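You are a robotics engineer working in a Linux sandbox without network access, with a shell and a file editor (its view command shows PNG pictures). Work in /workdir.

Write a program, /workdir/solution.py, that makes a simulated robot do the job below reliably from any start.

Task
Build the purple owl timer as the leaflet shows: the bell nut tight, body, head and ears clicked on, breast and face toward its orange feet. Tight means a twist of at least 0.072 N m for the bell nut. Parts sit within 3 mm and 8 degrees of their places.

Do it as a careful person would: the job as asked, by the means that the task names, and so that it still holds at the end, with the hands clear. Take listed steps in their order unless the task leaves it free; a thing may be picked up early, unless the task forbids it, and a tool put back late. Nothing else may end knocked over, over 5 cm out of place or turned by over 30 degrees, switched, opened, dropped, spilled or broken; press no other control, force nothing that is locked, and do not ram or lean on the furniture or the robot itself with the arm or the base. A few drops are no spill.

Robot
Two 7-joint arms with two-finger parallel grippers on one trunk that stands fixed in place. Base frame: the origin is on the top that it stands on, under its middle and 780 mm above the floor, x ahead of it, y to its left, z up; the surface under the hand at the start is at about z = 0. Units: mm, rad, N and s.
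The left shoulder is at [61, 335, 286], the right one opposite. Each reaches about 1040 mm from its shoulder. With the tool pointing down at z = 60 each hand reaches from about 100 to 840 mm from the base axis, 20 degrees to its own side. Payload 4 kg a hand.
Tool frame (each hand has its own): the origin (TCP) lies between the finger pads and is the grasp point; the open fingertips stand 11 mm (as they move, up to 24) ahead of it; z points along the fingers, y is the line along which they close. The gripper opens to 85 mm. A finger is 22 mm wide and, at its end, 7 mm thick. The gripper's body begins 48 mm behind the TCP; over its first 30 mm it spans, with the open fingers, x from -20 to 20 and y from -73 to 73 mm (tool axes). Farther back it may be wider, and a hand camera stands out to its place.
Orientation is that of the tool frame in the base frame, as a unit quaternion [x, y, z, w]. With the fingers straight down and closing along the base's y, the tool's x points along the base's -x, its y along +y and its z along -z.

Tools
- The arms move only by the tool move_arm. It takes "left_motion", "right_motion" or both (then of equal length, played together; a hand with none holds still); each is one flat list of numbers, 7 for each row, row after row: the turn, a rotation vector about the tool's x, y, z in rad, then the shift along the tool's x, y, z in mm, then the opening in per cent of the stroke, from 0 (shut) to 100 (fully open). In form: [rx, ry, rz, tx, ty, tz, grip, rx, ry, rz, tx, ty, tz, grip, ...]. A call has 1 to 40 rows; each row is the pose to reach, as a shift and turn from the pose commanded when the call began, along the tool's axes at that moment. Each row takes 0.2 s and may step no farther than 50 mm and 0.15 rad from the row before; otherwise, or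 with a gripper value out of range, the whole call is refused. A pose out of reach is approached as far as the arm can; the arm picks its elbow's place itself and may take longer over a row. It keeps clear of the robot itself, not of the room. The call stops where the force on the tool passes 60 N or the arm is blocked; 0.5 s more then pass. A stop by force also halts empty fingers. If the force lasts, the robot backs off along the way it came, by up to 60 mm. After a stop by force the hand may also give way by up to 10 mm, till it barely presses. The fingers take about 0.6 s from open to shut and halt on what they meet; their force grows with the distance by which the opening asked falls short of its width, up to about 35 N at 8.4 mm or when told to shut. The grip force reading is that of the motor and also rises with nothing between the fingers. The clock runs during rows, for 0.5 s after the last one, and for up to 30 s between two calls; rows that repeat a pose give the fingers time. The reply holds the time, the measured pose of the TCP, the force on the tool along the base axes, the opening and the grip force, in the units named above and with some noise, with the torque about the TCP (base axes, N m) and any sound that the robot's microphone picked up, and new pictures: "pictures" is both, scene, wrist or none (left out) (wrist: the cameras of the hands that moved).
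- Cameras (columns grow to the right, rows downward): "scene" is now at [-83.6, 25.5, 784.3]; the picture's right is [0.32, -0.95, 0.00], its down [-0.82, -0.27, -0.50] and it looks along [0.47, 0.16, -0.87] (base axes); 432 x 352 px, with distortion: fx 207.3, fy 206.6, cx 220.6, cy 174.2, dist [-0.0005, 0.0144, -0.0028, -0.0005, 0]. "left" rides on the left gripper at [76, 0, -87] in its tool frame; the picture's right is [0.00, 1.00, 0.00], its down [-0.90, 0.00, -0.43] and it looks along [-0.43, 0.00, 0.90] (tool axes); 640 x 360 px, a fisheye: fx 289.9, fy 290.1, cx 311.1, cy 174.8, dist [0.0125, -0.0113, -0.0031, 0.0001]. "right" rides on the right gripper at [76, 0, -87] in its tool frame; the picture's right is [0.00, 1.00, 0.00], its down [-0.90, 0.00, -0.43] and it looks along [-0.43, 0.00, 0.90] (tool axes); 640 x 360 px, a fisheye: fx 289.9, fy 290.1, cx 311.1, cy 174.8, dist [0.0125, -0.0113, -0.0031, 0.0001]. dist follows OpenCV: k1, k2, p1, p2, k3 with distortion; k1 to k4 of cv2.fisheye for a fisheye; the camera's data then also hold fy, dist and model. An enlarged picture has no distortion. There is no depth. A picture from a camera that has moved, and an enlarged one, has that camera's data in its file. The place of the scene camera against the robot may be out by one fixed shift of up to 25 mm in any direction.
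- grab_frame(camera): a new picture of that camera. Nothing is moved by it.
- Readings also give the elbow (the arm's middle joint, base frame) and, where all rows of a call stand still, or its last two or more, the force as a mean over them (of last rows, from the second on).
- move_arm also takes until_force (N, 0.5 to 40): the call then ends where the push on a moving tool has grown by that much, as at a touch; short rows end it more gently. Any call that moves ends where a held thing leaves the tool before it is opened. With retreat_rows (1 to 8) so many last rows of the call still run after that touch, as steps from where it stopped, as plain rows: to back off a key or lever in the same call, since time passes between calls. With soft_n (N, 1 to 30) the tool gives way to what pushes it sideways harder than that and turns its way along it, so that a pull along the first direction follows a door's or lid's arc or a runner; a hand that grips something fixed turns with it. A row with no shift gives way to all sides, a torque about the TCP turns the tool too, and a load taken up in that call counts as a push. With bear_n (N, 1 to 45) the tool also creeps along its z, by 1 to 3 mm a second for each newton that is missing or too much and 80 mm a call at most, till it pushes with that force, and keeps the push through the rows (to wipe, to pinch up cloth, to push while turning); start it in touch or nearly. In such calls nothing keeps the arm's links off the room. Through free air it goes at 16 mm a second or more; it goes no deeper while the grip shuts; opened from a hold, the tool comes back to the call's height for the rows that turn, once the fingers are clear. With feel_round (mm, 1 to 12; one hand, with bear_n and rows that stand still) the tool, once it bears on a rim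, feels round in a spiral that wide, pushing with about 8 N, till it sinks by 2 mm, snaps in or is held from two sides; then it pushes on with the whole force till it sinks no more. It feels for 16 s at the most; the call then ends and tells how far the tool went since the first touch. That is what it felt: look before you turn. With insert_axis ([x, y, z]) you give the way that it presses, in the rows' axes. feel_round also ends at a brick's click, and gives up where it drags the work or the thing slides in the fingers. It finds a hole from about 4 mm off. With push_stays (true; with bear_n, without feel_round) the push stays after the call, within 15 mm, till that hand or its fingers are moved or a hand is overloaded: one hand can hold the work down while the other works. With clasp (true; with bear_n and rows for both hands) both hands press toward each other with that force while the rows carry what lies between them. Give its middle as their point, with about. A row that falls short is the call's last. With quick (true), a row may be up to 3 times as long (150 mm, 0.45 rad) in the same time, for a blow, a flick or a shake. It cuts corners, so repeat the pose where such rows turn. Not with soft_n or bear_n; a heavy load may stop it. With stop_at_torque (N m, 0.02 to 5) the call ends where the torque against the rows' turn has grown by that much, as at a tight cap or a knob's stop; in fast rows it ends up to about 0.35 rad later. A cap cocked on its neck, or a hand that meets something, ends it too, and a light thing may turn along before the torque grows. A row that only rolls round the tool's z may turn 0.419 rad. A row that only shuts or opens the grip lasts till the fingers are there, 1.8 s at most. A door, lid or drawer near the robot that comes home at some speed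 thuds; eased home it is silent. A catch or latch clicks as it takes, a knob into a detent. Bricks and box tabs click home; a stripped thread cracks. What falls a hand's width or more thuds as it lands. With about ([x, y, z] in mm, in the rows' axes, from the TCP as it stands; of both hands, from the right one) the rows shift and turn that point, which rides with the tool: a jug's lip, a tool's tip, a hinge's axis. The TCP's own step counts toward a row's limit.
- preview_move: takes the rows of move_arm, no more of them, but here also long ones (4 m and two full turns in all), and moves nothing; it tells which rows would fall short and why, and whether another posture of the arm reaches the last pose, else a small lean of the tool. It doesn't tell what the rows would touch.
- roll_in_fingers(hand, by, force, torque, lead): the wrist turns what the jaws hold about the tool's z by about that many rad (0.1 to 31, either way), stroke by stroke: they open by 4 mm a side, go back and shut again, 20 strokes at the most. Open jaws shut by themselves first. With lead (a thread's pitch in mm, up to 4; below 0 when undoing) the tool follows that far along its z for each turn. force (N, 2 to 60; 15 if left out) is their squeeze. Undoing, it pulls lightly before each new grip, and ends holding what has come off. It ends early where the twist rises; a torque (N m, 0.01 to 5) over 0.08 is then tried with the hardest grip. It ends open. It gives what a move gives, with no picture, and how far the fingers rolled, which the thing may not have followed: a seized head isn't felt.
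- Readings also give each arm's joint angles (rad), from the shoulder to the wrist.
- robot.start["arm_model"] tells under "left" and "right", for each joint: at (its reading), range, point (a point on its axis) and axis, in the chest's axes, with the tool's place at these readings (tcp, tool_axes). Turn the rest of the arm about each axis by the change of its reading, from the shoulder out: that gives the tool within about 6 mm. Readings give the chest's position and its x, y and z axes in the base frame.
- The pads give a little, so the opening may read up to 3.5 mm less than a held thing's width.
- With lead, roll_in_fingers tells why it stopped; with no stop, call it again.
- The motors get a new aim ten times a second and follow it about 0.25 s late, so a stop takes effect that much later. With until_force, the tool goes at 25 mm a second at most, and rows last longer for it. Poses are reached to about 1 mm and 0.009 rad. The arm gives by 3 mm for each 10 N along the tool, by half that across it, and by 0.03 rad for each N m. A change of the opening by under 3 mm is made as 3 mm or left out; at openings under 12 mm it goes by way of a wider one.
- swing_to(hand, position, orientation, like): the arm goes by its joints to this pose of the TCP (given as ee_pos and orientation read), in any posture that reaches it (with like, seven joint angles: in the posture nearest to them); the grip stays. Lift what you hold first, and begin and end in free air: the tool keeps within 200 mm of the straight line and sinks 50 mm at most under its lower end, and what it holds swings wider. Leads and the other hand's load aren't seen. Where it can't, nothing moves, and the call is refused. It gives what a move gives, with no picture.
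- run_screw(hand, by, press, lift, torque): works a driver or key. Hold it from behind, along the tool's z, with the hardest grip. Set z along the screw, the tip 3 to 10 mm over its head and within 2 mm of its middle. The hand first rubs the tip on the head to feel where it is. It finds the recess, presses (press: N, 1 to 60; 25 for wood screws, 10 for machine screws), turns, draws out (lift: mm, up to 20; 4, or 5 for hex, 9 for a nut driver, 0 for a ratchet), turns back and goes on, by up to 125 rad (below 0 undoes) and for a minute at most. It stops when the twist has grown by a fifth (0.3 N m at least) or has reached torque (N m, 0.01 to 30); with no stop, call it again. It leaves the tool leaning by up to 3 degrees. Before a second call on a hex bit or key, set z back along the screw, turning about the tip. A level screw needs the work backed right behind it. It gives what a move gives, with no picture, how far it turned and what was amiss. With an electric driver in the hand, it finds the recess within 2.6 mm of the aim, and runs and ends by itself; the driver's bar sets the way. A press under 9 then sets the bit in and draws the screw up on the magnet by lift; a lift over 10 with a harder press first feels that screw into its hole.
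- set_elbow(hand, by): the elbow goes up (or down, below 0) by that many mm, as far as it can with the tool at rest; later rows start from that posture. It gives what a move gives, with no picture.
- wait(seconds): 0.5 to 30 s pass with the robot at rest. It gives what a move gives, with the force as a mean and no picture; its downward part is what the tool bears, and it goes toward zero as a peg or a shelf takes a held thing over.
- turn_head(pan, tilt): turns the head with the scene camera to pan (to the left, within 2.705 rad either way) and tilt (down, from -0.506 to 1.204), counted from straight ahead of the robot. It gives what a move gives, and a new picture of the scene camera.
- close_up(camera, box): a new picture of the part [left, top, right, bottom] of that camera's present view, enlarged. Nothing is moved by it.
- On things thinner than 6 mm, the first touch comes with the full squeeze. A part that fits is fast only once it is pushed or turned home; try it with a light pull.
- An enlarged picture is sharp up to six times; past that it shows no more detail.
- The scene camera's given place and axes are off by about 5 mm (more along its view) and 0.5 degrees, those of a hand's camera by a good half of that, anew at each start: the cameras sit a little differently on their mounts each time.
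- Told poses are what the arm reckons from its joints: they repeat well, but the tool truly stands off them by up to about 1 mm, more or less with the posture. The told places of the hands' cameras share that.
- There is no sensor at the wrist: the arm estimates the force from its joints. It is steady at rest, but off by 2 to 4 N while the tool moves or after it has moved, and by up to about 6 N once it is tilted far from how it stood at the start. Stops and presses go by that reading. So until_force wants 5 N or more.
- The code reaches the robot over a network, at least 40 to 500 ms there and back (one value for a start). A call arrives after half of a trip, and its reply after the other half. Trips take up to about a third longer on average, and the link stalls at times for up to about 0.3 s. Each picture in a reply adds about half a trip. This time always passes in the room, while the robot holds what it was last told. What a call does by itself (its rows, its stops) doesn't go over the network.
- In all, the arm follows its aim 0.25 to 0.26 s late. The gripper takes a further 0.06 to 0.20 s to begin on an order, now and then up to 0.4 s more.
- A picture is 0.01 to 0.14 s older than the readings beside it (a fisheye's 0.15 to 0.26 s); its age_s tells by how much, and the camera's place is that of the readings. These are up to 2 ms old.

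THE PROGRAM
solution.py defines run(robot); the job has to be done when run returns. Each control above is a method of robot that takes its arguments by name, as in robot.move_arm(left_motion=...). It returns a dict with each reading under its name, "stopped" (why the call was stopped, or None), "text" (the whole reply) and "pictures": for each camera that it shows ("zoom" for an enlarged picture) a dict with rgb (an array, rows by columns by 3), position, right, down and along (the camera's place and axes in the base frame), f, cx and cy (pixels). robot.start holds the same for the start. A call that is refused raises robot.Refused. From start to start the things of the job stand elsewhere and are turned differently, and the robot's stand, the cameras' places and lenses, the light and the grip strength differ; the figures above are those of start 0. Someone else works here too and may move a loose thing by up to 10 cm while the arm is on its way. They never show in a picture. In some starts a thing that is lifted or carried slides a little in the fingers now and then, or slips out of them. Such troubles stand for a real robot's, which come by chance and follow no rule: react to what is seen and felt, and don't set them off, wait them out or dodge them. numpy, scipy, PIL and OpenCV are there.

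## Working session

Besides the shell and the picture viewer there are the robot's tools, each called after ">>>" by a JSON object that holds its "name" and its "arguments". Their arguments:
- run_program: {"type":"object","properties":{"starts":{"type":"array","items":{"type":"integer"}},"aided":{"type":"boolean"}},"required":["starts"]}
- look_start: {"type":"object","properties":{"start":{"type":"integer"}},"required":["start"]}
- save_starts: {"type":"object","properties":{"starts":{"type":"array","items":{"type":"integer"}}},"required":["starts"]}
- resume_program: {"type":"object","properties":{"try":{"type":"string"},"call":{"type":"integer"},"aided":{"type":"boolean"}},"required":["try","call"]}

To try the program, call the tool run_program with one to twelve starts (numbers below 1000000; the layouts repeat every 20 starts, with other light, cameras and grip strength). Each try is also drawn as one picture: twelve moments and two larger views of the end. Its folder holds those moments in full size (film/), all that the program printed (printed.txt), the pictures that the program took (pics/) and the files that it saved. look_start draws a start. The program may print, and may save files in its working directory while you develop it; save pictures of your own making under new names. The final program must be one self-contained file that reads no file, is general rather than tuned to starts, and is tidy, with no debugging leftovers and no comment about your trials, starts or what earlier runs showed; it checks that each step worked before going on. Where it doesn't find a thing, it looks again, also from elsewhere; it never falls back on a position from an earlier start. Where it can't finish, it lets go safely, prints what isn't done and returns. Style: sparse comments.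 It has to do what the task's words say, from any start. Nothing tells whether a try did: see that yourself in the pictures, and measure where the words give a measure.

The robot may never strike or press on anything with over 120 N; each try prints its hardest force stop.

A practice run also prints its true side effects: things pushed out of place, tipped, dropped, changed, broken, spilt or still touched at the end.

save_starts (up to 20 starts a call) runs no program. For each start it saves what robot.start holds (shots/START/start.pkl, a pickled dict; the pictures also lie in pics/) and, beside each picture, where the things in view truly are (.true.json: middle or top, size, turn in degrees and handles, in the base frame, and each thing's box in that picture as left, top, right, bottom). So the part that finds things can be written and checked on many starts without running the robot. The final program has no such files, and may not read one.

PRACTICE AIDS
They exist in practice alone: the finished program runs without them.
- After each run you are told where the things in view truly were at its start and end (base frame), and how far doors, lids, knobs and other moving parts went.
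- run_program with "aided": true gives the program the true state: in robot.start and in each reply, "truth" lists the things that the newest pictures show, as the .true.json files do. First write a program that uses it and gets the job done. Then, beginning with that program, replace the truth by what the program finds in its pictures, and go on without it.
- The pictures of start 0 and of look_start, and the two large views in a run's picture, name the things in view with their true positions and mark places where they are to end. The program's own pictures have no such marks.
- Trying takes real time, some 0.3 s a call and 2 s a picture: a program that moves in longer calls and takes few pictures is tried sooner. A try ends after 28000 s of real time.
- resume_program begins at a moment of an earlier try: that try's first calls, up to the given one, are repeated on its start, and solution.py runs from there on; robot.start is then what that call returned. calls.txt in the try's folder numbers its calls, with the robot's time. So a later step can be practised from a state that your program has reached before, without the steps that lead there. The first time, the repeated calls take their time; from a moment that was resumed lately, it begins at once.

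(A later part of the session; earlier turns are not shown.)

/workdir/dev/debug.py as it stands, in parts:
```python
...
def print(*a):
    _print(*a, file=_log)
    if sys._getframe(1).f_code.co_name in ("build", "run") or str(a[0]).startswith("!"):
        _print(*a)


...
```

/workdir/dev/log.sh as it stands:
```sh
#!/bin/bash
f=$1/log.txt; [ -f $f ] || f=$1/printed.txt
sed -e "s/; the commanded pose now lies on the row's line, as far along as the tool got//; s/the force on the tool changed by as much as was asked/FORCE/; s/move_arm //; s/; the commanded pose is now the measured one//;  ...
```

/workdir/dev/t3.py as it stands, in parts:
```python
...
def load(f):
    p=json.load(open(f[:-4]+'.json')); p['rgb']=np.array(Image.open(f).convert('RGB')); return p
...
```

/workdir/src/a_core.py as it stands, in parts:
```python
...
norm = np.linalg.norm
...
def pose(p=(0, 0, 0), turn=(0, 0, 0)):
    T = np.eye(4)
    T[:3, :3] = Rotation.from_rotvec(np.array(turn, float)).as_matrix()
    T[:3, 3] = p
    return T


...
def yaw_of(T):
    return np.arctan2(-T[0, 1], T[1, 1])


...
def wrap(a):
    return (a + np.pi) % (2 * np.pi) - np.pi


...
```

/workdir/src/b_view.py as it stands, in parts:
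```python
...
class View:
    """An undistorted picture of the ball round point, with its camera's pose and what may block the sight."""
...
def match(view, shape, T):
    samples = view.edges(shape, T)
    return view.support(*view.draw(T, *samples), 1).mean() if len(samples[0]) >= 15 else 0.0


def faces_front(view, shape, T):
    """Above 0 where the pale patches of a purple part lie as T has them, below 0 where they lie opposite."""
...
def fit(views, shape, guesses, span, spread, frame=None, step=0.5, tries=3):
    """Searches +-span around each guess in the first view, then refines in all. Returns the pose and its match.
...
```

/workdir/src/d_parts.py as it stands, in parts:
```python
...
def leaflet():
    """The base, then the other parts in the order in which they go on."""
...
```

```bash
cd /workdir; cat src/f_find.py
```

```text
# ---------------------------------------------------------------- finding things

LEANS = (0, 90, 110, 180)


class Finder(Bench):
    def __init__(self, robot):
        super().__init__()
        self.robot, self.hands = robot, [Hand(robot, side) for side in ("left", "right")]
        self.hand = self.held = self.grasp = None

    def travel(self, end, opening=None):
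        hand = self.hand
        for _ in range(3):
            stops = self.route(hand.spot, end, max(hand.width, opening or 0), self.held, self.grasp)
            if hand.move(*stops, opening=opening, pace=22 if self.held else 45):
                return
            if hand.reply["stopped"]:
                raise Trouble(f"the {hand.side} hand met something on its way")
        raise Trouble(f"the {hand.side} arm fell short")

    def use(self, hand):
        """Parks the other arm and makes this one the working hand."""
        for other in self.hands:
            if other is not hand and self.hand in (None, other):
                other.park()
        if self.hand is None:
            hand.park()
        self.hand = hand

    def calibrate(self):
        for offset in ((-40, 0), (-40, 80), (-40, -70), (-10, 130), (-70, 40)):
            spot = self.hand.eased(np.r_[apply(self.base.pose, (*offset, 105)), yaw_of(self.base.pose) + np.pi, 0])
            if not self.hand.calibrated and self.hand.reaches(*self.route(self.hand.spot, spot, 85)):
                self.travel(spot, 60)
                self.hand.calibrate()

    def hover(self, point, turn=0.0, close=False):
        """Brings a hand to point, or as near to it as one gets safely."""
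        for share in (0, 0.2, 0.4, 0.6):
            for hand in sorted(self.hands, key=lambda h: h is not self.hand):
                place = point + share * (np.array(PARKS[hand.side]) - point) * (1, 1, 0)
                spot = np.r_[place, hand.easy_yaw(place) + turn, 0]
                spot[2] += max(0, self.overhang(apply(tool_at(spot), hand_cloud(85))))
                if hand.strain(spot) < 0.6:
                    self.use(hand)
                    if close:
                        self.calibrate()
                    if hand.reaches(*self.route(hand.spot, spot, 85)):
                        return self.travel(spot, 85)
        raise Trouble("no hand gets near enough to look")

    def tile(self, place, turn):
        self.hover(np.r_[place, self.board + 245], turn)
        return self.hand.look(np.r_[place, self.board], 130)

    def among(self, view, part):
        """The view, with the other parts in it as things that may hide part."""
        view.blockers[1:] = [(p.shape, p.pose) for p in self.others(part)
                             if norm(p.pose[:2, 3] - view.point[:2]) < 1.4 * view.radius + p.radius + p.height]
        return view

    def view(self, part, margin):
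        return self.among(self.hand.look(apply(part.pose, part.middle), part.size + margin), part)

    def survey(self):
        for hand in self.hands:
            hand.park()
        self.hand, base = self.hands[0], self.base
        for turn, places in [(0, self.tiles(0)), (1.2, self.tiles(80))]:
            self.board, self.field, base.pose = 30, np.array(WORK_AREA, float), None
            views = [self.tile(place, turn) for place in places]
            seen = [found for view in views for found in detect(view, base, self.board, [0])]
            for score, base.pose in sorted(seen, key=lambda s: -s[0])[:3]:
                if score > 0.2 and self.inspect(base, [0]):
                    self.board = base.pose[2, 3]
                    return self.take_stock(views)
        raise Trouble("the base is nowhere to be seen")

    def take_stock(self, views):
        """Places the parts, the large ones first, since a small one may be mistaken for a piece of them."""
        for part in sorted(self.parts[1:], key=lambda p: -p.size):
            seen = [found for view in views for found in detect(self.among(view, part), part, self.board, [0])]
            seen = [(score, T) for score, T in seen if score > 0.3 and not self.taken(part, T)]
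            part.pose = max(seen, key=lambda s: s[0], default=(0, None))[1]
        places = np.array([p.pose[:2, 3] for p in self.others(None)])
        self.field = np.array([places.min(0), places.max(0)])
        self.add_fixtures()

    def inspect(self, part, leans, margin=25):
        """Takes part's pose from two close views. Returns whether it is there."""
        middle, views = apply(part.pose, part.middle), []
        top = max(p.cloud[:, 2].max() for p in [part, *self.others(part)] if norm(p.pose[:2, 3] - middle[:2]) < 110)
        for turn in (-0.7, 0.7):
            self.hover(np.r_[middle[:2], max(top + 40, self.board + 90)], turn, close=True)
            views.append(self.view(part, margin))
        level, best = part.cloud[:, 2].min(), (0.3, None)
        for lean in leans:
            for _, T in detect(views[0], part, level, [lean], most=3):
                ray = unit(apply(T, part.middle) - views[0].camera[:3, 3])
                tip = 0.1 * (part is not self.base)
                T, _ = fit(views[::-1], part.shape, [pose(d * ray) @ T for d in np.arange(-50, 50, 2)], (2, 2, 0, 0, 0, 0),
                           (9, 9, 9, tip, tip, 0.2 * (lean > 0 or not part.round)), step=1)
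                best = max(best, (np.mean([judge(view, part, T) for view in views]), T), key=lambda b: b[0])
        if best[1] is None or self.taken(part, best[1]):
            return False
        part.pose = T = fronted(views, part, best[1])
        if lean_of(T) < 0.15:
            foot = self.board if abs(T[2, 3] - self.board) < 2 and part is not self.base else T[2, 3]
            part.pose = pose((*T[:2, 3], foot), yaw_of(T) * Z)
        return True

    def find(self, part):
        """Looks for a part that was moved or fell, beginning where it last was."""
        if part.pose is not None and self.inspect(part, LEANS):
            return
        last = self.base.pose[:2, 3] if part.pose is None else part.pose[:2, 3]
        for turn, margin in ((0, 0), (1.2, 60)):
            for place in [last, *sorted(self.tiles(margin), key=lambda p: norm(p - last))]:
                part.pose = None
                view = self.among(self.tile(place, turn), part)
                seen = [found for leans in (LEANS[:1], LEANS[1:]) for found in detect(view, part, self.board, leans)]
                seen = [(score, T) for score, T in seen
                        if score > 0.3 and not self.taken(part, T) and self.outside(T[:3, 3]) < 120]
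                for _, part.pose in sorted(seen, key=lambda s: -s[0])[:2]:
                    if self.inspect(part, LEANS):
                        return
            part.pose = part.place
            if self.inspect(part, LEANS, 45):
                return
        part.pose = None
        raise Trouble(f"the {part.name} is nowhere to be seen")

    def measure(self, part, shift):
        """Takes part's place from a close view, if it is there. What is fitted to it goes along."""
        view, turn = self.view(part, shift + 6), 0.12 * (not part.round or lean_of(part.pose) > 0.3)
        span, spread = (0, 0.01) if part.fitted else (turn, 3 * turn)
        seen, score = fit([view], part.shape, [part.pose], (shift, shift, 0, 0, 0, span), (9, 9, 0, 0, 0, spread),
                          step=1 if part.radius > 20 else 0.6)
        if score < 0.3:
            return False
        if part.fitted:
            change = seen @ inv(part.pose)
            for p in self.parts:
                p.pose = rigid(change @ p.pose) if p.fitted else p.pose
        else:
            part.pose = fronted([view], part, seen)
        return True
```

```bash
cd /workdir; cat src/g_job.py; cat dev/debug.py; cat dev/build.sh
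```

```text
# ---------------------------------------------------------------- the job

class Job(Finder):
    def plan(self, part, target, drops=(0,)):
        """The best way to bring part to target that an arm can follow, or None. Its hand becomes the working one."""
        plans = self.plans(part, target, drops, self.hands, self.hand)
        for hand in dict.fromkeys(plan.hand for plan in plans):
            self.use(hand)
            self.calibrate()
            failed = []
            for plan in (plan for plan in plans if plan.hand is hand):
                angles = np.r_[plan.pick[3], plan.put[3], 3 * plan.pick[4]]
                if len(failed) < 25 and all(norm(angles - other) > 0.3 for other in failed):
                    carry = self.route(plan.pick, plan.put, plan.grip.width, part, inv(tool_at(plan.pick)) @ part.pose)
                    if hand.reaches(*self.route(hand.spot, plan.pick, 85), *carry):
                        return plan
                    failed.append(angles)
        return None

    def rise(self, part):
        """How far the hand has to go up to be clear of part."""
        return part.cloud[:, 2].max() - apply(self.hand.tool, hand_cloud(round(self.hand.width)))[:, 2].min()

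    def pick(self, part, plan):
        """Takes part. Returns False if it turns out to face another way than the plan supposed."""
        hand, grip = self.hand, plan.grip
        rise = part.cloud[:, 2].max() - apply(tool_at(plan.pick), hand_cloud(round(grip.width)))[:, 2].min()
        self.travel(above(plan.pick, rise + 22), grip.width + 14)
        if not self.measure(part, 12):
            raise Trouble(f"the {part.name} is not where it was")
        spot = list(grip.spots(part.pose))[plan.index]
        spot[3] = plan.pick[3] + wrap(spot[3] - plan.pick[3])
        if abs(spot[3] - plan.pick[3]) > 0.5:
            return False
        hand.go(above(spot, rise + 8), rest=0)
        if hand.lower(spot, 9, 5) > 2.5:
            raise Trouble(f"the hand met something on its way down to the {part.name}")
        if not -4.5 < hand.shut() - grip.width < 3:
            raise Trouble(f"the fingers missed the {part.name}")
        self.held, self.grasp = part, inv(hand.tool) @ part.pose
        self.grasp[1, 3] -= apply(self.grasp, grip.height * Z)[1]
        return True

    def check_grasp(self):
        """Takes from a picture how the held part lies between the fingers."""
        part = self.held
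        part.pose = self.hand.tool @ self.grasp
        view = self.view(part, 8)
        seen, score = fit([view], part.shape, [view.tool @ self.grasp], (4, 0, 4, 0, 0.2, 0), (3, 0.4, 3, 0, 0.15, 0),
                          frame=view.tool @ pose(fingertip(view.width) * Z), step=0.6)
        if score > 0.4:
            self.grasp = inv(view.tool) @ seen

    def let_go(self, spare=5):
        hand, part = self.hand, self.held
        part.pose, self.held = hand.tool @ self.grasp, None
        hand.move(opening=max(hand.width + spare + 1, 13), rest=2)
        hand.move(above(hand.spot, self.rise(part) + 4), pace=8, rest=0)

    def set_down(self, spot):
        self.travel(above(spot, 14))
        self.hand.lower(above(spot, -2), 6)
        self.let_go(20)

    def rearrange(self, part):
        """Stands part up in a bare place, or else lays it there so that it can be stood up next."""
        rests = [pose(turn=yaw_of(self.base.pose) * Z), part.resting(0, np.pi / 2, 0)]
        for rest, place in itertools.product(rests, self.free_places(part)):
            plan = self.plan(part, pose(place) @ rest)
            if plan:
                if self.pick(part, plan):
                    self.set_down(plan.put)
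                    if not self.inspect(part, LEANS):
                        raise Trouble(f"the {part.name} did not stay where it was put")
                return
        raise Trouble(f"no hand can take the {part.name}")

    def aim(self, target, yaw):
        """The spot that has the held part at target; a round part is held at this yaw."""
        spot = spot_of(target @ inv(self.grasp), yaw)
        if self.held.round:
            spot[3] = yaw
        spot[:3] = 0
        spot[:3] = target[:3, 3] - apply(tool_at(spot), self.grasp[:3, 3])
        return spot

    def insert(self, part, plan):
        """Brings the held part down onto its seat, or as near to it as the plan lets it go. Returns that spot."""
        hand, points = self.hand, self.obstacles(part)
        if part.flat and abs(wrap(yaw_of(part.place @ inv(self.grasp)) - plan.put[3])) > np.pi / 2:
            self.grasp = self.grasp @ HALF_TURN
        entry = points[norm(points[:, :2] - part.place[:2, 3], axis=1) < part.radius + 3, 2].max() - part.place[2, 3]
        yaw, tilt = plan.put[3:]
        ahead = np.clip(30 + part.radius / 3 - 100 * tilt, -30, 60) * np.array([np.cos(yaw), np.sin(yaw), 0, 0, 0])
        self.travel(above(plan.put, entry - plan.drop + 20) + ahead)
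        part.pose = hand.tool @ self.grasp
        self.measure(part.parent, 3)
        self.travel(above(self.aim(part.place, yaw), entry + 8))
        if abs(plan.grip.angle) > 0.45:
            self.check_grasp()
        for dx, dy in ((0, 0), (1.3, 0), (-1.3, 0), (0, 1.3), (0, -1.3), (2.6, 0), (-2.6, 0)):
            spot = self.aim(pose(apply(pose(turn=yaw * Z), (dx, dy, 0))) @ part.place, yaw)
            hand.go(above(spot, hand.spot[2] - spot[2]), pace=5)
            left = hand.lower(above(spot, plan.drop - 2)) + plan.drop - 2
            if left < part.slack:
                return spot
            hand.go(above(hand.spot, 8), pace=5)
        raise Trouble(f"the {part.name} does not go on")

    def click(self, part, spot, clicks):
        hand = self.hand
        for force in (part.push, 40):
            if hand.clicks == clicks:
                hand.move(above(spot, -16), pace=1.5, until_force=force)
                hand.move(above(hand.spot, min(5, spot[2] - hand.spot[2])))
        if hand.clicks == clicks:
            raise Trouble(f"the {part.name} does not click")

    def screw(self, part, spot):
        hand, tight = self.hand, False
        for _ in range(8):
            if hand.width > part.top[0] + 3:
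                hand.opening = hand.width
                hand.go(np.r_[spot[:2], spot[2] + 2.5, hand.spot[3:]], pace=3)
            by, torque = (0.6, 0.14) if tight else (16, 0.1)
            hand.reply = self.robot.roll_in_fingers(hand=hand.side, by=by, lead=1.0, torque=torque, force=25)
            hand.resync()
            stopped = "twist" in str(hand.reply["stopped"])
            if tight and stopped:
                return
            tight = stopped
        raise Trouble(f"the {part.name} does not come tight")

    def sits(self, part):
        """Whether a close view shows part on its seat."""
        part.pose = part.place
        self.measure(part.parent, 3)
        part.pose = part.place
        view = self.view(part, 14)
        seen, score = fit([view], part.shape, [part.pose], (1, 1, 12, 0, 0, 0),
                          (0.7, 0.7, 9, 0.01, 0.01, 0.05 * (not part.round)))
        return score > 0.3 and -5 < seen[2, 3] - part.place[2, 3] < 2.6

    def assemble(self, part):
        plan = self.plan(part, part.place, part.drops) if lean_of(part.pose) < 0.3 or part.flat else None
        if plan is None:
            return self.rearrange(part)
        if not self.pick(part, plan):
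            return
        clicks = self.hand.clicks
        spot = self.insert(part, plan)
        if part.push:
            self.click(part, spot, clicks)
        if part.threaded:
            self.screw(part, spot)
        self.let_go()
        self.travel(above(self.hand.spot, 22), 70)
        if not (self.sits(part) or part.push or part.threaded):
            raise Trouble(f"the {part.name} is not on its seat")
        part.fitted = True

    def free_hand(self):
        """Sets down what the hand still holds, opens it and lifts it."""
        hand, part = self.hand, self.held
        if part:
            part.pose = hand.tool @ self.grasp
            try:
                if hand.opening == 0 and hand.width > 3:
                    self.set_down(self.aim(pose(next(self.free_places(part)), yaw_of(part.pose) * Z), hand.spot[3]))
            except Trouble:
                part.pose = hand.tool @ self.grasp
        self.held = None
        hand.move(opening=max(hand.width + 6, 20), rest=2)
        hand.move(above(hand.spot, 40), pace=10, rest=0)
        hand.park()

    def build(self):
        self.survey()
        for part in self.parts[1:]:
            lost = part.pose is None
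            for _ in range(12):
                if lost:
                    self.find(part)
                    error = inv(part.place) @ part.pose
                    if norm(error[:3, 3]) < 2 and lean_of(error) < 0.1 and not part.push and not part.threaded:
                        part.pose, part.fitted = part.place, True
                try:
                    lost = False
                    if not part.fitted:
                        self.assemble(part)
                except Trouble as trouble:
                    print(f"{trouble}; trying again")
                    self.free_hand()
                    lost = True
                if part.fitted:
                    break
            else:
                raise Trouble(f"the {part.name} could not be fitted")


def run(robot):
    job = Job(robot)
    try:
        job.build()
    except (Trouble, robot.Refused) as trouble:
        print("Stopped:", trouble)
        job.free_hand()
    job.hand.park()
    missing = [part.name for part in job.parts if not part.fitted]
    print("Not fitted: " + ", ".join(missing) if missing else "The owl timer is built.")


# ---- development only
import pickle, time, sys, traceback
np.set_printoptions(precision=2, suppress=True, linewidth=200)
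_log, _print = open("log.txt", "w", buffering=1), print


def print(*a):
    _print(*a, file=_log)
    if sys._getframe(1).f_code.co_name in ("build", "run") or str(a[0]).startswith("!"):
        _print(*a)


_fit, _n, _truth, _calls = fit, [0], [[]], [0]
NAMES = {"base": "timer base", "bridge": "gear bridge", "bell": "timer bell", "body": "owl body", "head": "owl head", "wing": "owl wing", "ear": "ear tuft"}


def show(T):
    return "None" if T is None else f"{T[:3, 3].round(1)} yaw {np.degrees(yaw_of(T)):.1f} lean {np.degrees(lean_of(T)):.1f}"


def truth(part):
    ts = [t for t in _truth[0] if t["name"] == NAMES.get(part.name, part.name)]
    if not ts or part.pose is None:
        return ""
    t = min(ts, key=lambda t: norm(np.array(t["centre"]) - apply(part.pose, part.middle)))
    return f"TRUE c {t['centre']} foot {t['foot_top_z'][0]} yaw {t['yaw'] + 90:.0f} tilt {t['tilt']}"


def overlay(view, shape, poses, text):
    img = np.ascontiguousarray(view.rgb[:, :, ::-1])
    for P, c in zip(poses, ((0, 0, 255), (0, 255, 0))):
        if P is not None:
            for u, v in view.project(apply(P, view.edges(shape, P)[0])):
                cv2.circle(img, (int(round(u * 4)), int(round(v * 4))), 4, c, -1, cv2.LINE_AA, 2)
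    _n[0] += 1
    cv2.putText(img, text, (5, 630), 0, 0.8, (255, 255, 255), 2)
    cv2.imwrite(f"fit{_n[0]:03d}.jpg", img)
    return _n[0]


def fit(views, shape, guesses, span, *a, **k):
    found, score = _fit(views, shape, guesses, span, *a, **k)
    who = sys._getframe(1).f_code.co_name
    if who != "detect" and np.any(span):
        n = overlay(views[0], shape, (guesses[0] if len(guesses) == 1 else None, found), f"{who} {score:.2f}")
        print(f"      fit{n:03d} {who} {score:.2f} {show(found)}" + (f" moved {(found - guesses[0])[:3, 3].round(1)}" if len(guesses) == 1 else ""))
    return found, score


class Spy:
    def __init__(self, robot):
        self.r, self.start, self.Refused = robot, robot.start, robot.Refused

    def __getattr__(self, name):
        def call(**k):
            _calls[0] += 1
            n = _calls[0]
            r = getattr(self.r, name)(**k)
            if r.get("truth"):
                _truth[0] = r["truth"]
            if name == "close_up":
                pickle.dump(({a: b for a, b in r["pictures"]["zoom"].items() if a != "rgb"}, r.get("truth")), open(f"cam{n:03d}.pkl", "wb"))
            elif name == "preview_move":
                if "short" in r["text"]:
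                    print("   ", n, r["text"][:160].replace("\n", " "))
            else:
                side = "left" if "left_motion" in k or k.get("hand") == "left" else "right"
                extra = {a: b for a, b in r.items() if not a.startswith(("left", "right", "chest", "head", "stopped in")) and a not in ("pictures", "truth", "text", "t") and b}
                print("   ", n, name, f"t={r.get('t')}", side[0], r.get(side + "_ee_pos"), "F", r.get(side + "_ft_force"), "w", r.get(side + "_width"), extra or "", r["text"][r["text"].find("short") - 80:][:200].replace("\n", " ") if "short" in r["text"].replace("shortly", "") else "")
            return r
        return call


def logged(cls, name, after):
    inner = getattr(cls, name)

    def outer(self, *a, **k):
        t0 = time.process_time()
        out = inner(self, *a, **k)
        print(f"[{_calls[0]}] {name}", after(self, out, *a), f"({time.process_time() - t0:.1f}s)")
        return out
    setattr(cls, name, outer)


logged(Job, "plan", lambda s, p, part, *a: f"{part.name} " + ("NONE" if p is None else f"{p.cost:.1f} {p.hand.side} {p.pick} {p.put} {p.drop} {p.grip[:5]}"))
logged(Job, "measure", lambda s, ok, part, *a: f"{part.name} {ok} {show(part.pose)} {truth(part)}" + (held_note(s) if s.held else ""))
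logged(Job, "inspect", lambda s, ok, part, *a: f"{part.name} {ok} {show(part.pose)} {truth(part)}")
logged(Job, "find", lambda s, ok, part: f"{part.name} {show(part.pose)} {truth(part)}")
logged(Job, "sits", lambda s, ok, part: f"{part.name} {ok} {truth(part)}")
def held_note(s):
    s.held.pose = s.hand.tool @ s.grasp
    if s.robot.start.get("truth"):
        s.robot.close_up(camera=s.hand.side, box=[250, 180, 370, 300])
    return f"\n[{_calls[0]}] in_hand {s.held.name} gain 0 off [] thinks {show(s.held.pose)} {truth(s.held)}"


logged(Job, "check_grasp", lambda s, o: held_note(s))
logged(Job, "pick", lambda s, o, *a: held_note(s) if o else "")
logged(Job, "insert", lambda s, spot, part, plan: f"{part.name} left {(s.hand.tool[:3, 3] - spot[:3]).round(1)}")
logged(Job, "take_stock", lambda s, o, v: "\n" + "\n".join(f"      {p.name} {show(p.pose)}" for p in s.parts))
logged(Hand, "calibrate", lambda s, o: f"{s.side} {s.calibrated} {(inv(s.told) @ s.mount)[:3, 3]} {np.degrees(turn_of(inv(s.told) @ s.mount))}")
_run = run


def run(robot):
    _run(Spy(robot))
    print("cpu", time.process_time())
#!/bin/bash
# usage: build.sh final | truth | debug
cd /workdir
cat src/[a-z]_*.py > solution.py
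if [ "$1" != final ]; then
  [ "$1" = truth ] && echo -e "\nTRUTH = True" >> solution.py || echo -e "\nTRUTH = False" >> solution.py
  cat dev/debug.py >> solution.py
  [ -n "$2" ] && cat "$2" >> solution.py
fi
python -c "import solution"
```

```bash
cd /workdir; cat dev/t5.py; cat dev/t6.py; cat dev/survey_only.py; cat dev/brief.sh; ls runs | tail -30; ls shots
```

```text
import pickle,glob,time,sys
from multiprocessing import Pool
exec(''.join(open(f).read() for f in sorted(glob.glob('src/[a-f]_*.py'))))
np.set_printoptions(precision=2, suppress=True, linewidth=170)
NAMES = {"base": "timer base", "bridge": "gear bridge", "bell": "timer bell", "body": "owl body", "head": "owl head", "wing": "owl wing", "ear": "ear tuft"}
def one(f):
    out,truth,base=pickle.load(open(f,'rb'))
    views=[View(*o) for o in out]
    b=Finder.__new__(Finder); Bench.__init__(b); b.base.pose=base; b.board=base[2,3]
    rows=[]; t0=time.time()
    for part in sorted(b.parts[1:], key=lambda p: -p.size):
        seen=[(s,T,v) for v in views for s,T in detect(b.among(v,part),part,b.board,[0])]
        seen=[x for x in seen if not b.taken(part,x[1])]
        ts=[np.array(t['centre'][:2])-(10*(part.name=='bridge'),0) for t in truth if t['name']==NAMES.get(part.name,part.name)]
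        good=[x for x in seen if min(norm(x[1][:2,3]-t) for t in ts)<13]
        bad=[x for x in seen if min(norm(x[1][:2,3]-t) for t in ts)>=13]
        g=max(good,key=lambda x:x[0],default=None); w=max(bad,key=lambda x:x[0],default=None)
        def d(x):
            if x is None: return None
            s,T,v=x
            h=v.hues(apply(T, part.shape.cloud*(.75,.75,1)))
            return (round(s,2),round(match(v,part.shape,T),2),np.median(h,0),T[:2,3].round()-base[:2,3].round(),round(np.degrees(yaw_of(T))))
        rows.append((part.name,d(g),d(w)))
        part.pose=g[1] if g else None
    return rows,time.time()-t0
if __name__=='__main__':
    res=Pool(2).map(one,sys.argv[1:])
    print([round(t) for _,t in res])
    for k in range(13):
        rows=[r[k] for r,_ in res]
        print(rows[0][0].ljust(13),'true',' '.join('--' if g is None else f'{g[0]*100:.0f}' for _,g,_ in rows),'| edge',' '.join('--' if g is None else f'{g[1]*100:.0f}' for _,g,_ in rows),'| false',' '.join('--' if w is None else f'{w[0]*100:.0f}' for _,_,w in rows))
        hs=np.array([g[2] for _,g,_ in rows if g]); w=max((w for _,_,w in rows if w),key=lambda w:w[0],default=None)
        print('      hue',hs.min(0),hs.max(0),'worst false',w, [g[4] for _,g,_ in rows if g] if rows[0][0] in('body','head','bridge') else '')
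import pickle,glob,time,sys
exec(''.join(open(f).read() for f in sorted(glob.glob('src/[a-f]_*.py'))))
rows=[]
for f in sys.argv[1:]:
    out,truth,base=pickle.load(open(f,'rb'))
    views=[View(*o) for o in out]
    col=[]
    for n in ('gold gear','white gear','bell nut','ear tuft','owl head'):
        c=np.array([t['centre'] for t in truth if t['name']==n][0])
        v=min(views,key=lambda v:norm(v.point[:2]-c[:2]))
        u,w=v.project(c[None])[0]
        r=90 if 'head' in n else 40
        col.append(cv2.resize(cv2.getRectSubPix(v.rgb,(2*r,2*r),(u,w)),(160,160),interpolation=cv2.INTER_CUBIC))
    rows.append(np.vstack(col))
cv2.imwrite('/tmp/m.png',np.hstack(rows)[...,::-1])


def _stock(self, views):
    pickle.dump(([(dict(rgb=w.rgb, f=w.f, cx=w.centre[0], cy=w.centre[1]), w.camera, w.tool, w.width, w.point, w.radius) for w in views],
                 self.robot.start["truth"], self.base.pose), open("survey.pkl", "wb"))
    raise Trouble("survey saved")


Job.take_stock = _stock
#!/bin/bash
/workdir/dev/log.sh $1 | grep -v "^ *[0-9]* t=.*[0-9] *$" | grep -v "fit[0-9]* inspect" | grep -v swing_to
013_start5
013_start6
013_start7
013_start8
013_start9
014_start16
014_start7
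015_start21
015_start29
015_start34
015_start36
015_start37
015_start38
016_start0
017_start1
017_start3
017_start4
017_start5
017_start6
017_start7
018_start41
018_start42
018_start48
018_start52
018_start54
018_start59
018_start63
018_start70
018_start77
018_start81
0
1
10
11
12
13
14
15
16
17
18
19
2
3
4
5
6
7
8
9
```

View /workdir/start0/pics/000_scene.png

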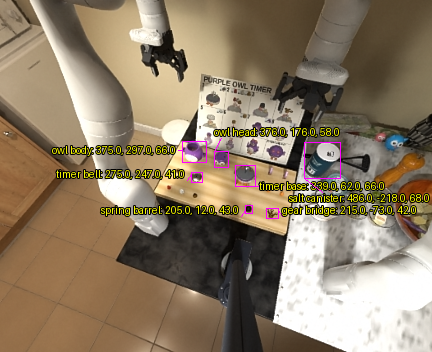

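```bash
cd /workdir; ls runs/017_start6 | head -20; python dev/t6.py runs/018_*/survey.pkl; ls runs/017_start6/pics | head
```

```text
calls.txt
cam009.pkl
cam012.pkl
cam015.pkl
cam018.pkl
cam021.pkl
cam024.pkl
cam027.pkl
cam030.pkl
cam034.pkl
cam037.pkl
cam040.pkl
cam047.pkl
cam050.pkl
cam054.pkl
cam056.pkl
cam058.pkl
cam064.pkl
cam065.pkl
cam068.pkl
000_left.json
000_left.png
000_right.json
000_right.png
000_scene.json
000_scene.png
011_zoom.json
011_zoom.png
015_zoom.json
015_zoom.png
```

View /workdir/runs/017_start6/film.png

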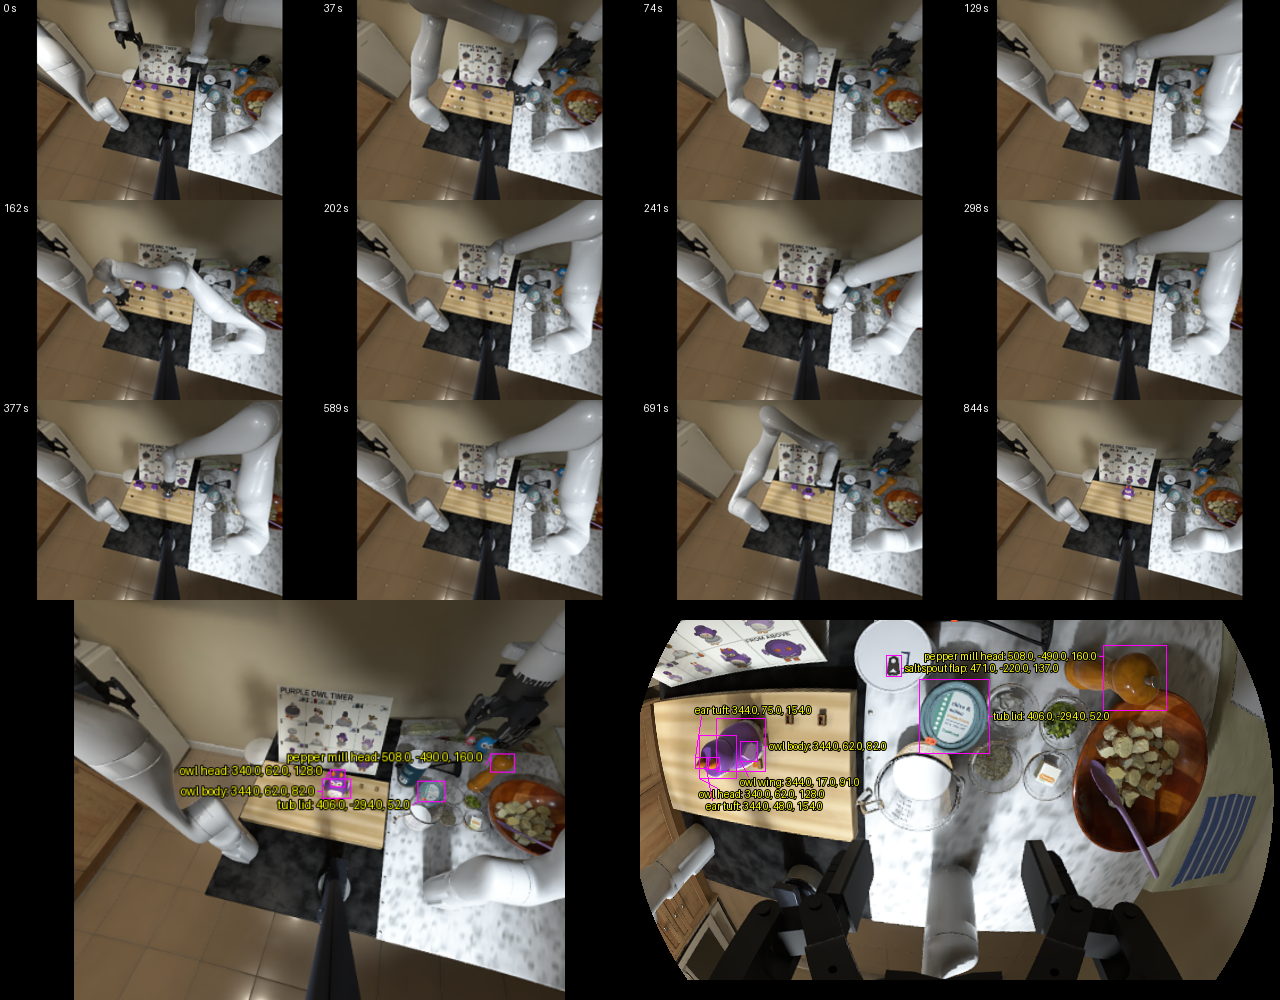

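View /tmp/m.png

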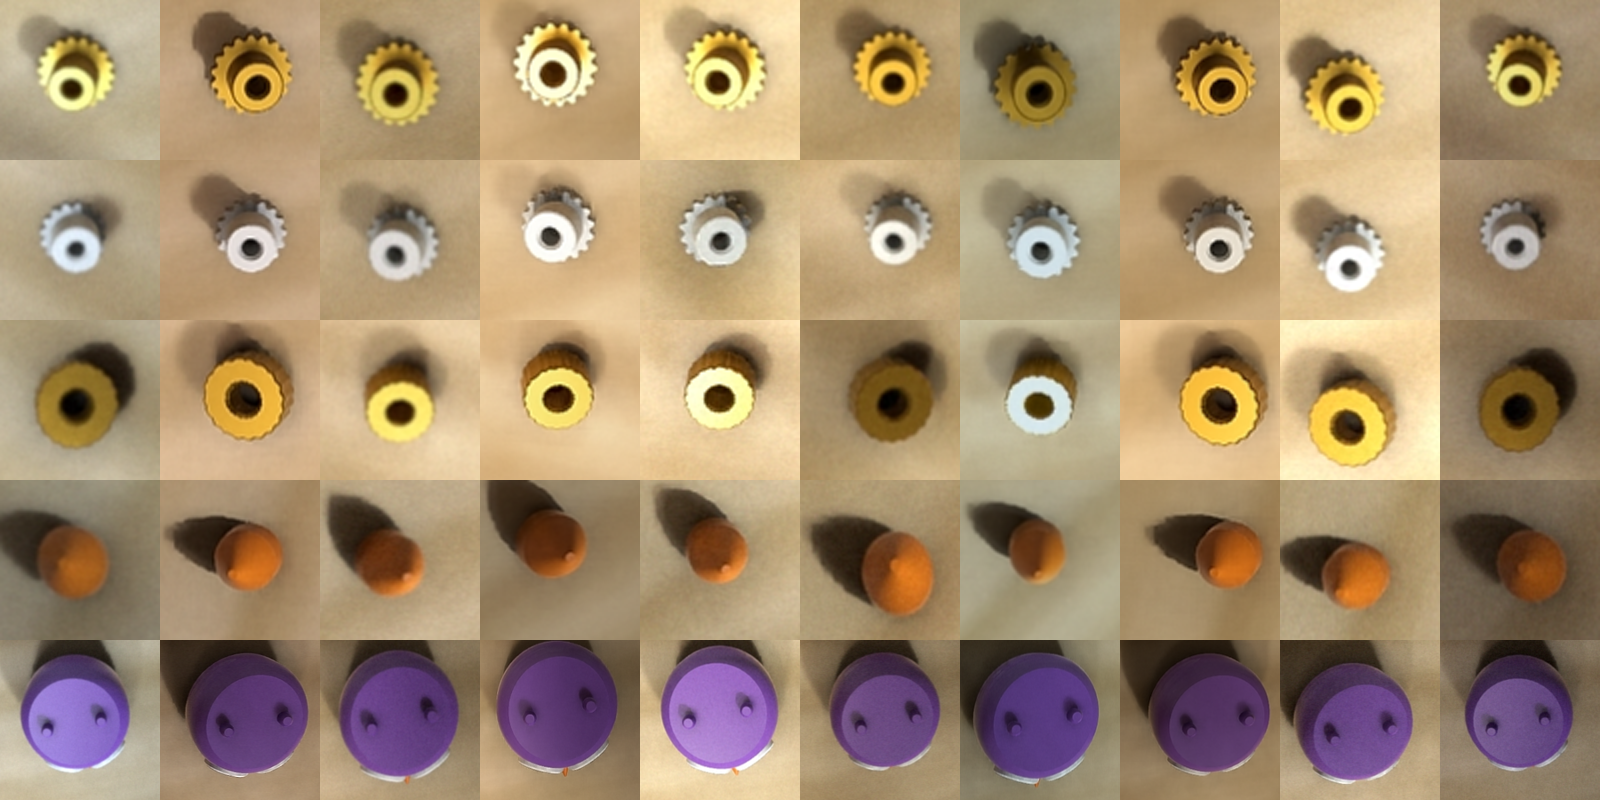

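```bash
cd /workdir; grep -l "not where it was" runs/*/printed.txt runs/*/log.txt 2>/dev/null; grep -h "trying again\|Stopped" runs/01[3-7]*/printed.txt | sort | uniq -c; ls runs; ls runs/017_start6 | grep -v "^cam\|^fit"; cat runs/017_start6/printed.txt | tail -20
```

```text
runs/010_start1/printed.txt
runs/013_start11/printed.txt
runs/013_start19/printed.txt
runs/013_start4/printed.txt
runs/013_start5/printed.txt
runs/017_start3/printed.txt
      1 Stopped: the bell nut could not be fitted
      1 Stopped: the bridge is nowhere to be seen
      3 Stopped: the head could not be fitted
      1 Stopped: the left arm fell short
      3 it slipped out of the fingers; trying again
     11 no hand can take the bell nut; trying again
      1 the bell nut is not where it was; trying again
      1 the bridge is not on its seat; trying again
      1 the left arm fell short; trying again
      1 the wing is not on its seat; trying again
002_start1
003_start0
004_start0
005_start0
006_start0
007_start0
008_start0
008_start2
009_start0
010_start0
010_start1
010_start2
010_start3
011_start3
012_start3
013_start1
013_start10
013_start11
013_start14
013_start19
013_start2
013_start4
013_start5
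013_start6
013_start7
013_start8
013_start9
014_start16
014_start7
015_start21
015_start29
015_start34
015_start36
015_start37
015_start38
016_start0
017_start1
017_start3
017_start4
017_start5
017_start6
017_start7
018_start41
018_start42
018_start48
018_start52
018_start54
018_start59
018_start63
018_start70
018_start77
018_start81
calls.txt
film
film.png
pics
printed.txt
solution.py
      fit093 in_hand 0.52 [344.3  49.4 156.6] yaw 1.0 lean 0.2 moved [-0.1  0.3  1. ]
[350] in_hand ear gain 0.01 off [ 0.4 -0.7 -1. ] thinks [343.6  49.5 157.7] yaw 0.9 lean 0.0 TRUE c [344.0, 49.0, 167.0] foot 157.0 yaw -1 tilt 0 (0.3s)
    351 move_arm t=820.5 r [343.6, 49.5, 182.9] F [2.1, 0.4, -2.5] w 13.6  
    352 move_arm t=822.7 r [343.9, 49.9, 170.8] F [1.0, 0.3, 0.8] w 13.6 {'stopped': "stopped in row 8 (right hand): the force on the tool changed by as much as was asked; the commanded pose now lies on the row's line, as far along as the tool got"} 
    353 move_arm t=823.9 r [343.9, 50.0, 170.7] F [0.3, -1.1, 6.2] w 13.6  
[353] insert ear left [ 0.3 -0.2  1.3] (0.8s)
    354 move_arm t=826.8 r [344.0, 49.7, 169.0] F [1.0, -1.5, 1.0] w 13.6 {'stopped': "stopped in row 12 (right hand): the force on the tool changed by as much as was asked; the commanded pose now lies on the row's line, as far along as the tool got", 'heard': 'snap'} 
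    355 move_arm t=827.8 r [344.1, 49.9, 169.0] F [1.4, -1.5, 1.0] w 13.6  
    356 move_arm t=829.1 r [344.1, 49.9, 169.0] F [2.1, 0.1, -0.8] w 19.5  
    357 move_arm t=830.3 r [343.7, 50.4, 192.4] F [1.2, 1.1, -3.3] w 19.5  
    358 move_arm t=832.5 r [343.3, 50.3, 213.9] F [2.3, 1.2, -2.2] w 70.1  
      fit094 measure 0.42 [344.2  63.  106.2] yaw 4.3 lean 0.0 moved [ 0.7 -0.6  0. ]
[359] measure head True [344.2  63.  106.2] yaw 4.3 lean 0.0 TRUE c [340.0, 62.0, 128.0] foot 106.0 yaw 0 tilt 0 (0.5s)
      fit095 sits 0.69 [344.1  50.1 145.6] yaw 4.3 lean 0.4 moved [-1.   0.5  1.3]
[360] sits ear True TRUE c [344.0, 48.0, 154.0] foot 144.0 yaw -5 tilt 0 (0.9s)
    361 move_arm t=834.5 r [343.6, 50.1, 280.2] F [1.0, 0.7, -1.3] w 70.1  
    362 move_arm t=837.5 r [400.5, -288.8, 369.6] F [3.3, 1.3, -1.2] w 70.1  
    363 swing_to t=844.3 r [400.5, -289.8, 370.2] F [1.9, 1.8, -1.7] w 70.1  
The owl timer is built.
cpu 239.052100315
```

```bash
cd /workdir; for r in 010_start1 013_start11 013_start19 013_start4 013_start5 017_start3; do echo == $r; grep -B6 -A1 "not where it was" runs/$r/printed.txt | cut -c1-220 | head -12; done
```

```text
== 010_start1
    59 move_arm t=130.1 r [333.6, 161.0, 110.2] F [0.2, 0.4, -2.9] w 26.9 
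    60 move_arm t=132.3 r [333.0, 161.6, 152.8] F [0.4, 0.3, -2.9] w 60.9 
spring barrel sits [-0.36 -0.24  0.13] [ 0.   0.2 -0. ] 0.63
bridge plan 6.8 right [199.33  25.91  66.57  -2.97   0.31] [337.1  161.2  101.82  -2.97   0.31] 0
    63 move_arm t=137.1 r [198.9, 26.0, 96.3] F [1.6, 0.1, -2.5] w 30.8 
bridge seen [211.7  33.1  36. ] 5.4 0.03
trouble: the bridge is not where it was
    65 move_arm t=139.9 r [199.0, 26.0, 96.1] F [1.7, 0.0, -2.5] w 36.8 
== 013_start11
    90 move_arm t=142.4 r [346.7, 61.9, 149.1] F [0.1, -1.1, 1.3] w 70.4 
base seen [346.6  61.3  36. ] -2.6 0.53
bridge sits [-0.95  0.33 -3.35] [0.  0.1 2.7] 0.72
bell plan 2.6 right [275.   247.    59.56  -3.25   0.  ] [346.57  61.29  99.16  -3.29   0.  ] 0
    93 move_arm t=146.9 r [275.9, 247.5, 90.0] F [-0.3, 1.1, -0.3] w 56.4 
bell seen [276.8 246.7  36. ] -0.0 0.3
trouble: the bell is not where it was
    95 move_arm t=148.9 r [275.6, 247.5, 89.9] F [-0.3, 1.2, -0.2] w 62.3 
    96 move_arm t=150.6 r [275.5, 247.3, 230.6] F [-1.0, -0.3, 0.1] w 85.1 
    97 move_arm t=151.7 r [275.3, 247.5, 230.0] F [-0.8, -0.2, 0.3] w 85.1 
TRUE [{'name': 'timer bell', 'centre': [275.0, 247.0, 41.0], 'size': [43.0, 43.0, 10.0], 'yaw': -90.0, 'tilt': 0, 'foot_top_z': [36.0, 46.0]}]
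bell plan 2.6 right [275.   247.    59.56  -3.25   0.  ] [346.57  61.29  99.16  -3.29   0.  ] 0
== 013_start19
    241 move_arm t=611.9 l [282.1, 192.9, 73.6] F [0.0, -1.8, 0.0] w 14.1 
    242 move_arm t=613.6 l [282.3, 192.8, 73.8] F [0.0, -1.8, 0.1] w 18.8 
    243 move_arm t=615.0 l [282.2, 193.2, 96.9] F [0.5, -0.5, 0.3] w 18.8 
ear plan 2.0 left [282.09 192.58  75.81  -3.14   0.  ] [282.09 192.58  75.81  -3.14   0.  ] 0
    245 move_arm t=618.6 l [282.3, 192.5, 116.2] F [0.1, -0.8, 0.8] w 27.9 
ear seen [288.7 192.2  50. ] -0.0 0.17
trouble: the ear is not where it was
    247 move_arm t=621.0 l [282.4, 192.5, 116.4] F [0.0, -0.9, 0.8] w 34.0 
--
    258 move_arm t=639.5 l [282.1, 193.6, 73.8] F [-0.2, -0.9, 1.4] w 14.1 
    259 move_arm t=641.1 l [282.3, 193.5, 73.9] F [-0.2, -0.9, 1.4] w 18.8 
    260 move_arm t=642.6 l [282.1, 192.8, 96.7] F [-0.3, -1.1, 1.5] w 18.8 
== 013_start4
    4 move_arm t=16.8 r [374.6, 131.9, 130.7] F [-0.5, -0.1, -0.3] w 85.2 
    5 move_arm t=18.0 r [374.6, 132.0, 131.0] F [-0.6, -0.1, -0.2] w 85.2 
calibration 0.5096207741736087
white gear plan 8.3 right [245.   277.    64.85  -0.73   0.  ] [418.5   62.    91.85  -0.73   0.  ] 5
    8 move_arm t=24.1 r [244.9, 277.0, 95.3] F [-0.7, 0.7, 0.4] w 26.4 
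white gear seen [242.4 279.8  36. ] -0.0 0.32
trouble: the white gear is not where it was
    10 move_arm t=25.7 r [244.8, 276.9, 95.2] F [-0.9, 0.6, 0.5] w 32.5 
--
    61 move_arm t=93.5 r [412.3, 46.2, 131.4] F [0.5, -1.5, 0.2] w 70.4 
base seen [395.6  62.9  36. ] 5.2 0.51
gold gear sits [ -0.65   0.25 -10.58] [-0.1 -0.1 -0. ] 0.33
== 013_start5
    88 move_arm t=133.9 r [397.1, 61.4, 148.2] F [-2.1, -0.1, 0.4] w 70.3 
base seen [398.9  61.   36. ] -0.9 0.57
bridge sits [-1.66  0.17 -2.42] [-0.3 -0.1  0.2] 0.67
bell plan 2.6 right [325.   247.    59.56  -3.25   0.  ] [398.93  61.03  99.16  -3.26   0.  ] 0
    91 move_arm t=137.9 r [324.7, 246.2, 88.4] F [-1.6, -1.2, 0.8] w 56.3 
bell seen [327.3 246.5  36. ] -0.0 0.3
trouble: the bell is not where it was
    93 move_arm t=139.6 r [324.8, 246.2, 89.2] F [-1.3, -0.8, -0.6] w 62.4 
    94 move_arm t=141.2 r [324.3, 246.3, 230.6] F [-1.6, -1.3, 0.7] w 85.1 
    95 move_arm t=142.1 r [324.3, 246.3, 230.6] F [-1.8, -1.3, 0.6] w 85.1 
TRUE [{'name': 'timer bell', 'centre': [325.0, 247.0, 41.0], 'size': [43.0, 43.0, 10.0], 'yaw': -90.0, 'tilt': 0, 'foot_top_z': [36.0, 46.0]}]
bell plan 2.6 right [325.   247.    59.56  -3.25   0.  ] [398.93  61.03  99.16  -3.26   0.  ] 0
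== 017_start3
    157 move_arm t=329.1 r [399.8, -290.2, 372.3] F [-1.6, 0.4, -0.2] w 70.0  
    158 swing_to t=330.8 r [399.7, -289.9, 369.6] F [-0.5, 0.9, 0.4] w 70.0  
[159] plan bell nut 5.9 left [324.24 324.3   62.38  -3.14   0.  ] [394.39  62.82 111.98  -3.14   0.  ] 0 (17.6, np.float64(6.0), 0, 0, 4) (0.3s)
    160 move_arm t=335.8 l [323.3, 325.0, 91.7] F [-0.9, -0.9, -1.0] w 31.6  
      fit040 measure 0.47 [324.9 326.6  36.1] yaw -0.0 lean 0.0 moved [0.6 2.3 0. ]
[161] measure bell nut False [324.2 324.3  36.1] yaw -0.0 lean 0.0 TRUE c [325.0, 327.0, 42.0] foot 36.0 yaw 0 tilt 0 (0.3s)
the bell nut is not where it was; trying again
    162 move_arm t=337.9 l [323.5, 325.2, 92.0] F [-0.9, -0.9, -1.0] w 37.6  
```

```bash
cd /workdir; cat > dev/t7.py <<'EOF'
import pickle,glob,time,sys
exec(''.join(open(f).read() for f in sorted(glob.glob('src/[a-f]_*.py'))))
np.set_printoptions(precision=2, suppress=True, linewidth=170)
parts={p.name:p for p in leaflet()}
def scan(v,part,T,tag):
    A=np.radians(range(-180,180,3))
    t0=time.time()
    m=np.array([match(v,part.shape,T@pose(turn=a*Z)) for a in A])
    f=np.array([faces_front(v,part.shape,T@pose(turn=a*Z)) for a in A])
    s=m+0.1*f
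    k=np.argmax(s); far=abs(wrap(A-A[k]))>0.35
    print(tag,part.name,f"best {np.degrees(wrap(A[k]+yaw_of(T))):5.0f} s {s[k]:.3f} m {m[k]:.3f} f {f[k]:.2f} next {np.degrees(wrap(A[far][np.argmax(s[far])]+yaw_of(T))):5.0f} gap {s[k]-s[far].max():.3f}  edge-only {np.degrees(wrap(A[np.argmax(m)]+yaw_of(T))):5.0f} ({time.time()-t0:.1f}s)")
for f in sys.argv[1:]:
    out,truth,base=pickle.load(open(f,'rb'))
    views=[View(*o) for o in out]
    for n in('head','body'):
        part=parts[n]
        c=np.array([t['centre'] for t in truth if t['name']=='owl '+n][0])
        v=min(views,key=lambda v:norm(v.point[:2]-c[:2]))
        T=pose((c[0]+4*(n=='head'),c[1],36),0.5*Z)
        T,s=fit([v],part.shape,[T],(12,12,0,0,0,0),(9,9,0,0,0,0),step=1)
        scan(v,part,T,f.split('/')[1])
EOF
OMP_NUM_THREADS=1 python dev/t7.py runs/018_*/survey.pkl
```

```text
018_start41 head best     2 s 0.627 m 0.577 f 0.50 next   -19 gap 0.070  edge-only     2 (1.7s)
018_start41 body best    -1 s 0.741 m 0.710 f 0.31 next   179 gap 0.063  edge-only    -1 (1.0s)
018_start42 head best    35 s 0.578 m 0.484 f 0.94 next    -1 gap 0.007  edge-only    -1 (1.8s)
018_start42 body best    -1 s 0.747 m 0.703 f 0.44 next   -22 gap 0.066  edge-only   179 (1.0s)
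018_start48 head best    -1 s 0.467 m 0.467 f 0.00 next   179 gap 0.010  edge-only    -1 (1.2s)
018_start48 body best    -1 s 0.673 m 0.673 f 0.00 next   179 gap 0.000  edge-only    -1 (0.8s)
018_start52 head best     2 s 0.518 m 0.518 f 0.00 next  -178 gap 0.027  edge-only     2 (1.5s)
018_start52 body best     2 s 0.697 m 0.697 f 0.00 next  -178 gap 0.000  edge-only     2 (0.8s)
018_start54 head best    -1 s 0.561 m 0.561 f 0.00 next    44 gap 0.087  edge-only    -1 (1.0s)
018_start54 body best   179 s 0.691 m 0.691 f 0.00 next    -1 gap 0.000  edge-only   179 (0.6s)
018_start59 head best    -1 s 0.529 m 0.501 f 0.28 next    20 gap 0.043  edge-only     2 (1.1s)
018_start59 body best    -1 s 0.600 m 0.565 f 0.34 next    38 gap 0.060  edge-only   179 (0.6s)
018_start63 head best     2 s 0.451 m 0.451 f 0.00 next    47 gap 0.038  edge-only     2 (1.0s)
018_start63 body best   179 s 0.603 m 0.603 f 0.00 next    -1 gap 0.000  edge-only   179 (0.6s)
018_start70 head best     2 s 0.612 m 0.562 f 0.50 next    26 gap 0.031  edge-only     2 (1.1s)
018_start70 body best    -1 s 0.776 m 0.729 f 0.47 next   -22 gap 0.093  edge-only    -1 (0.6s)
018_start77 head best    -1 s 0.577 m 0.527 f 0.50 next    23 gap 0.022  edge-only    -1 (1.2s)
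018_start77 body best    -1 s 0.766 m 0.716 f 0.50 next   -22 gap 0.077  edge-only   179 (0.9s)
018_start81 head best     2 s 0.587 m 0.537 f 0.50 next   -19 gap 0.090  edge-only     2 (1.8s)
018_start81 body best    -1 s 0.563 m 0.544 f 0.19 next   179 gap 0.038  edge-only    -1 (1.0s)
```

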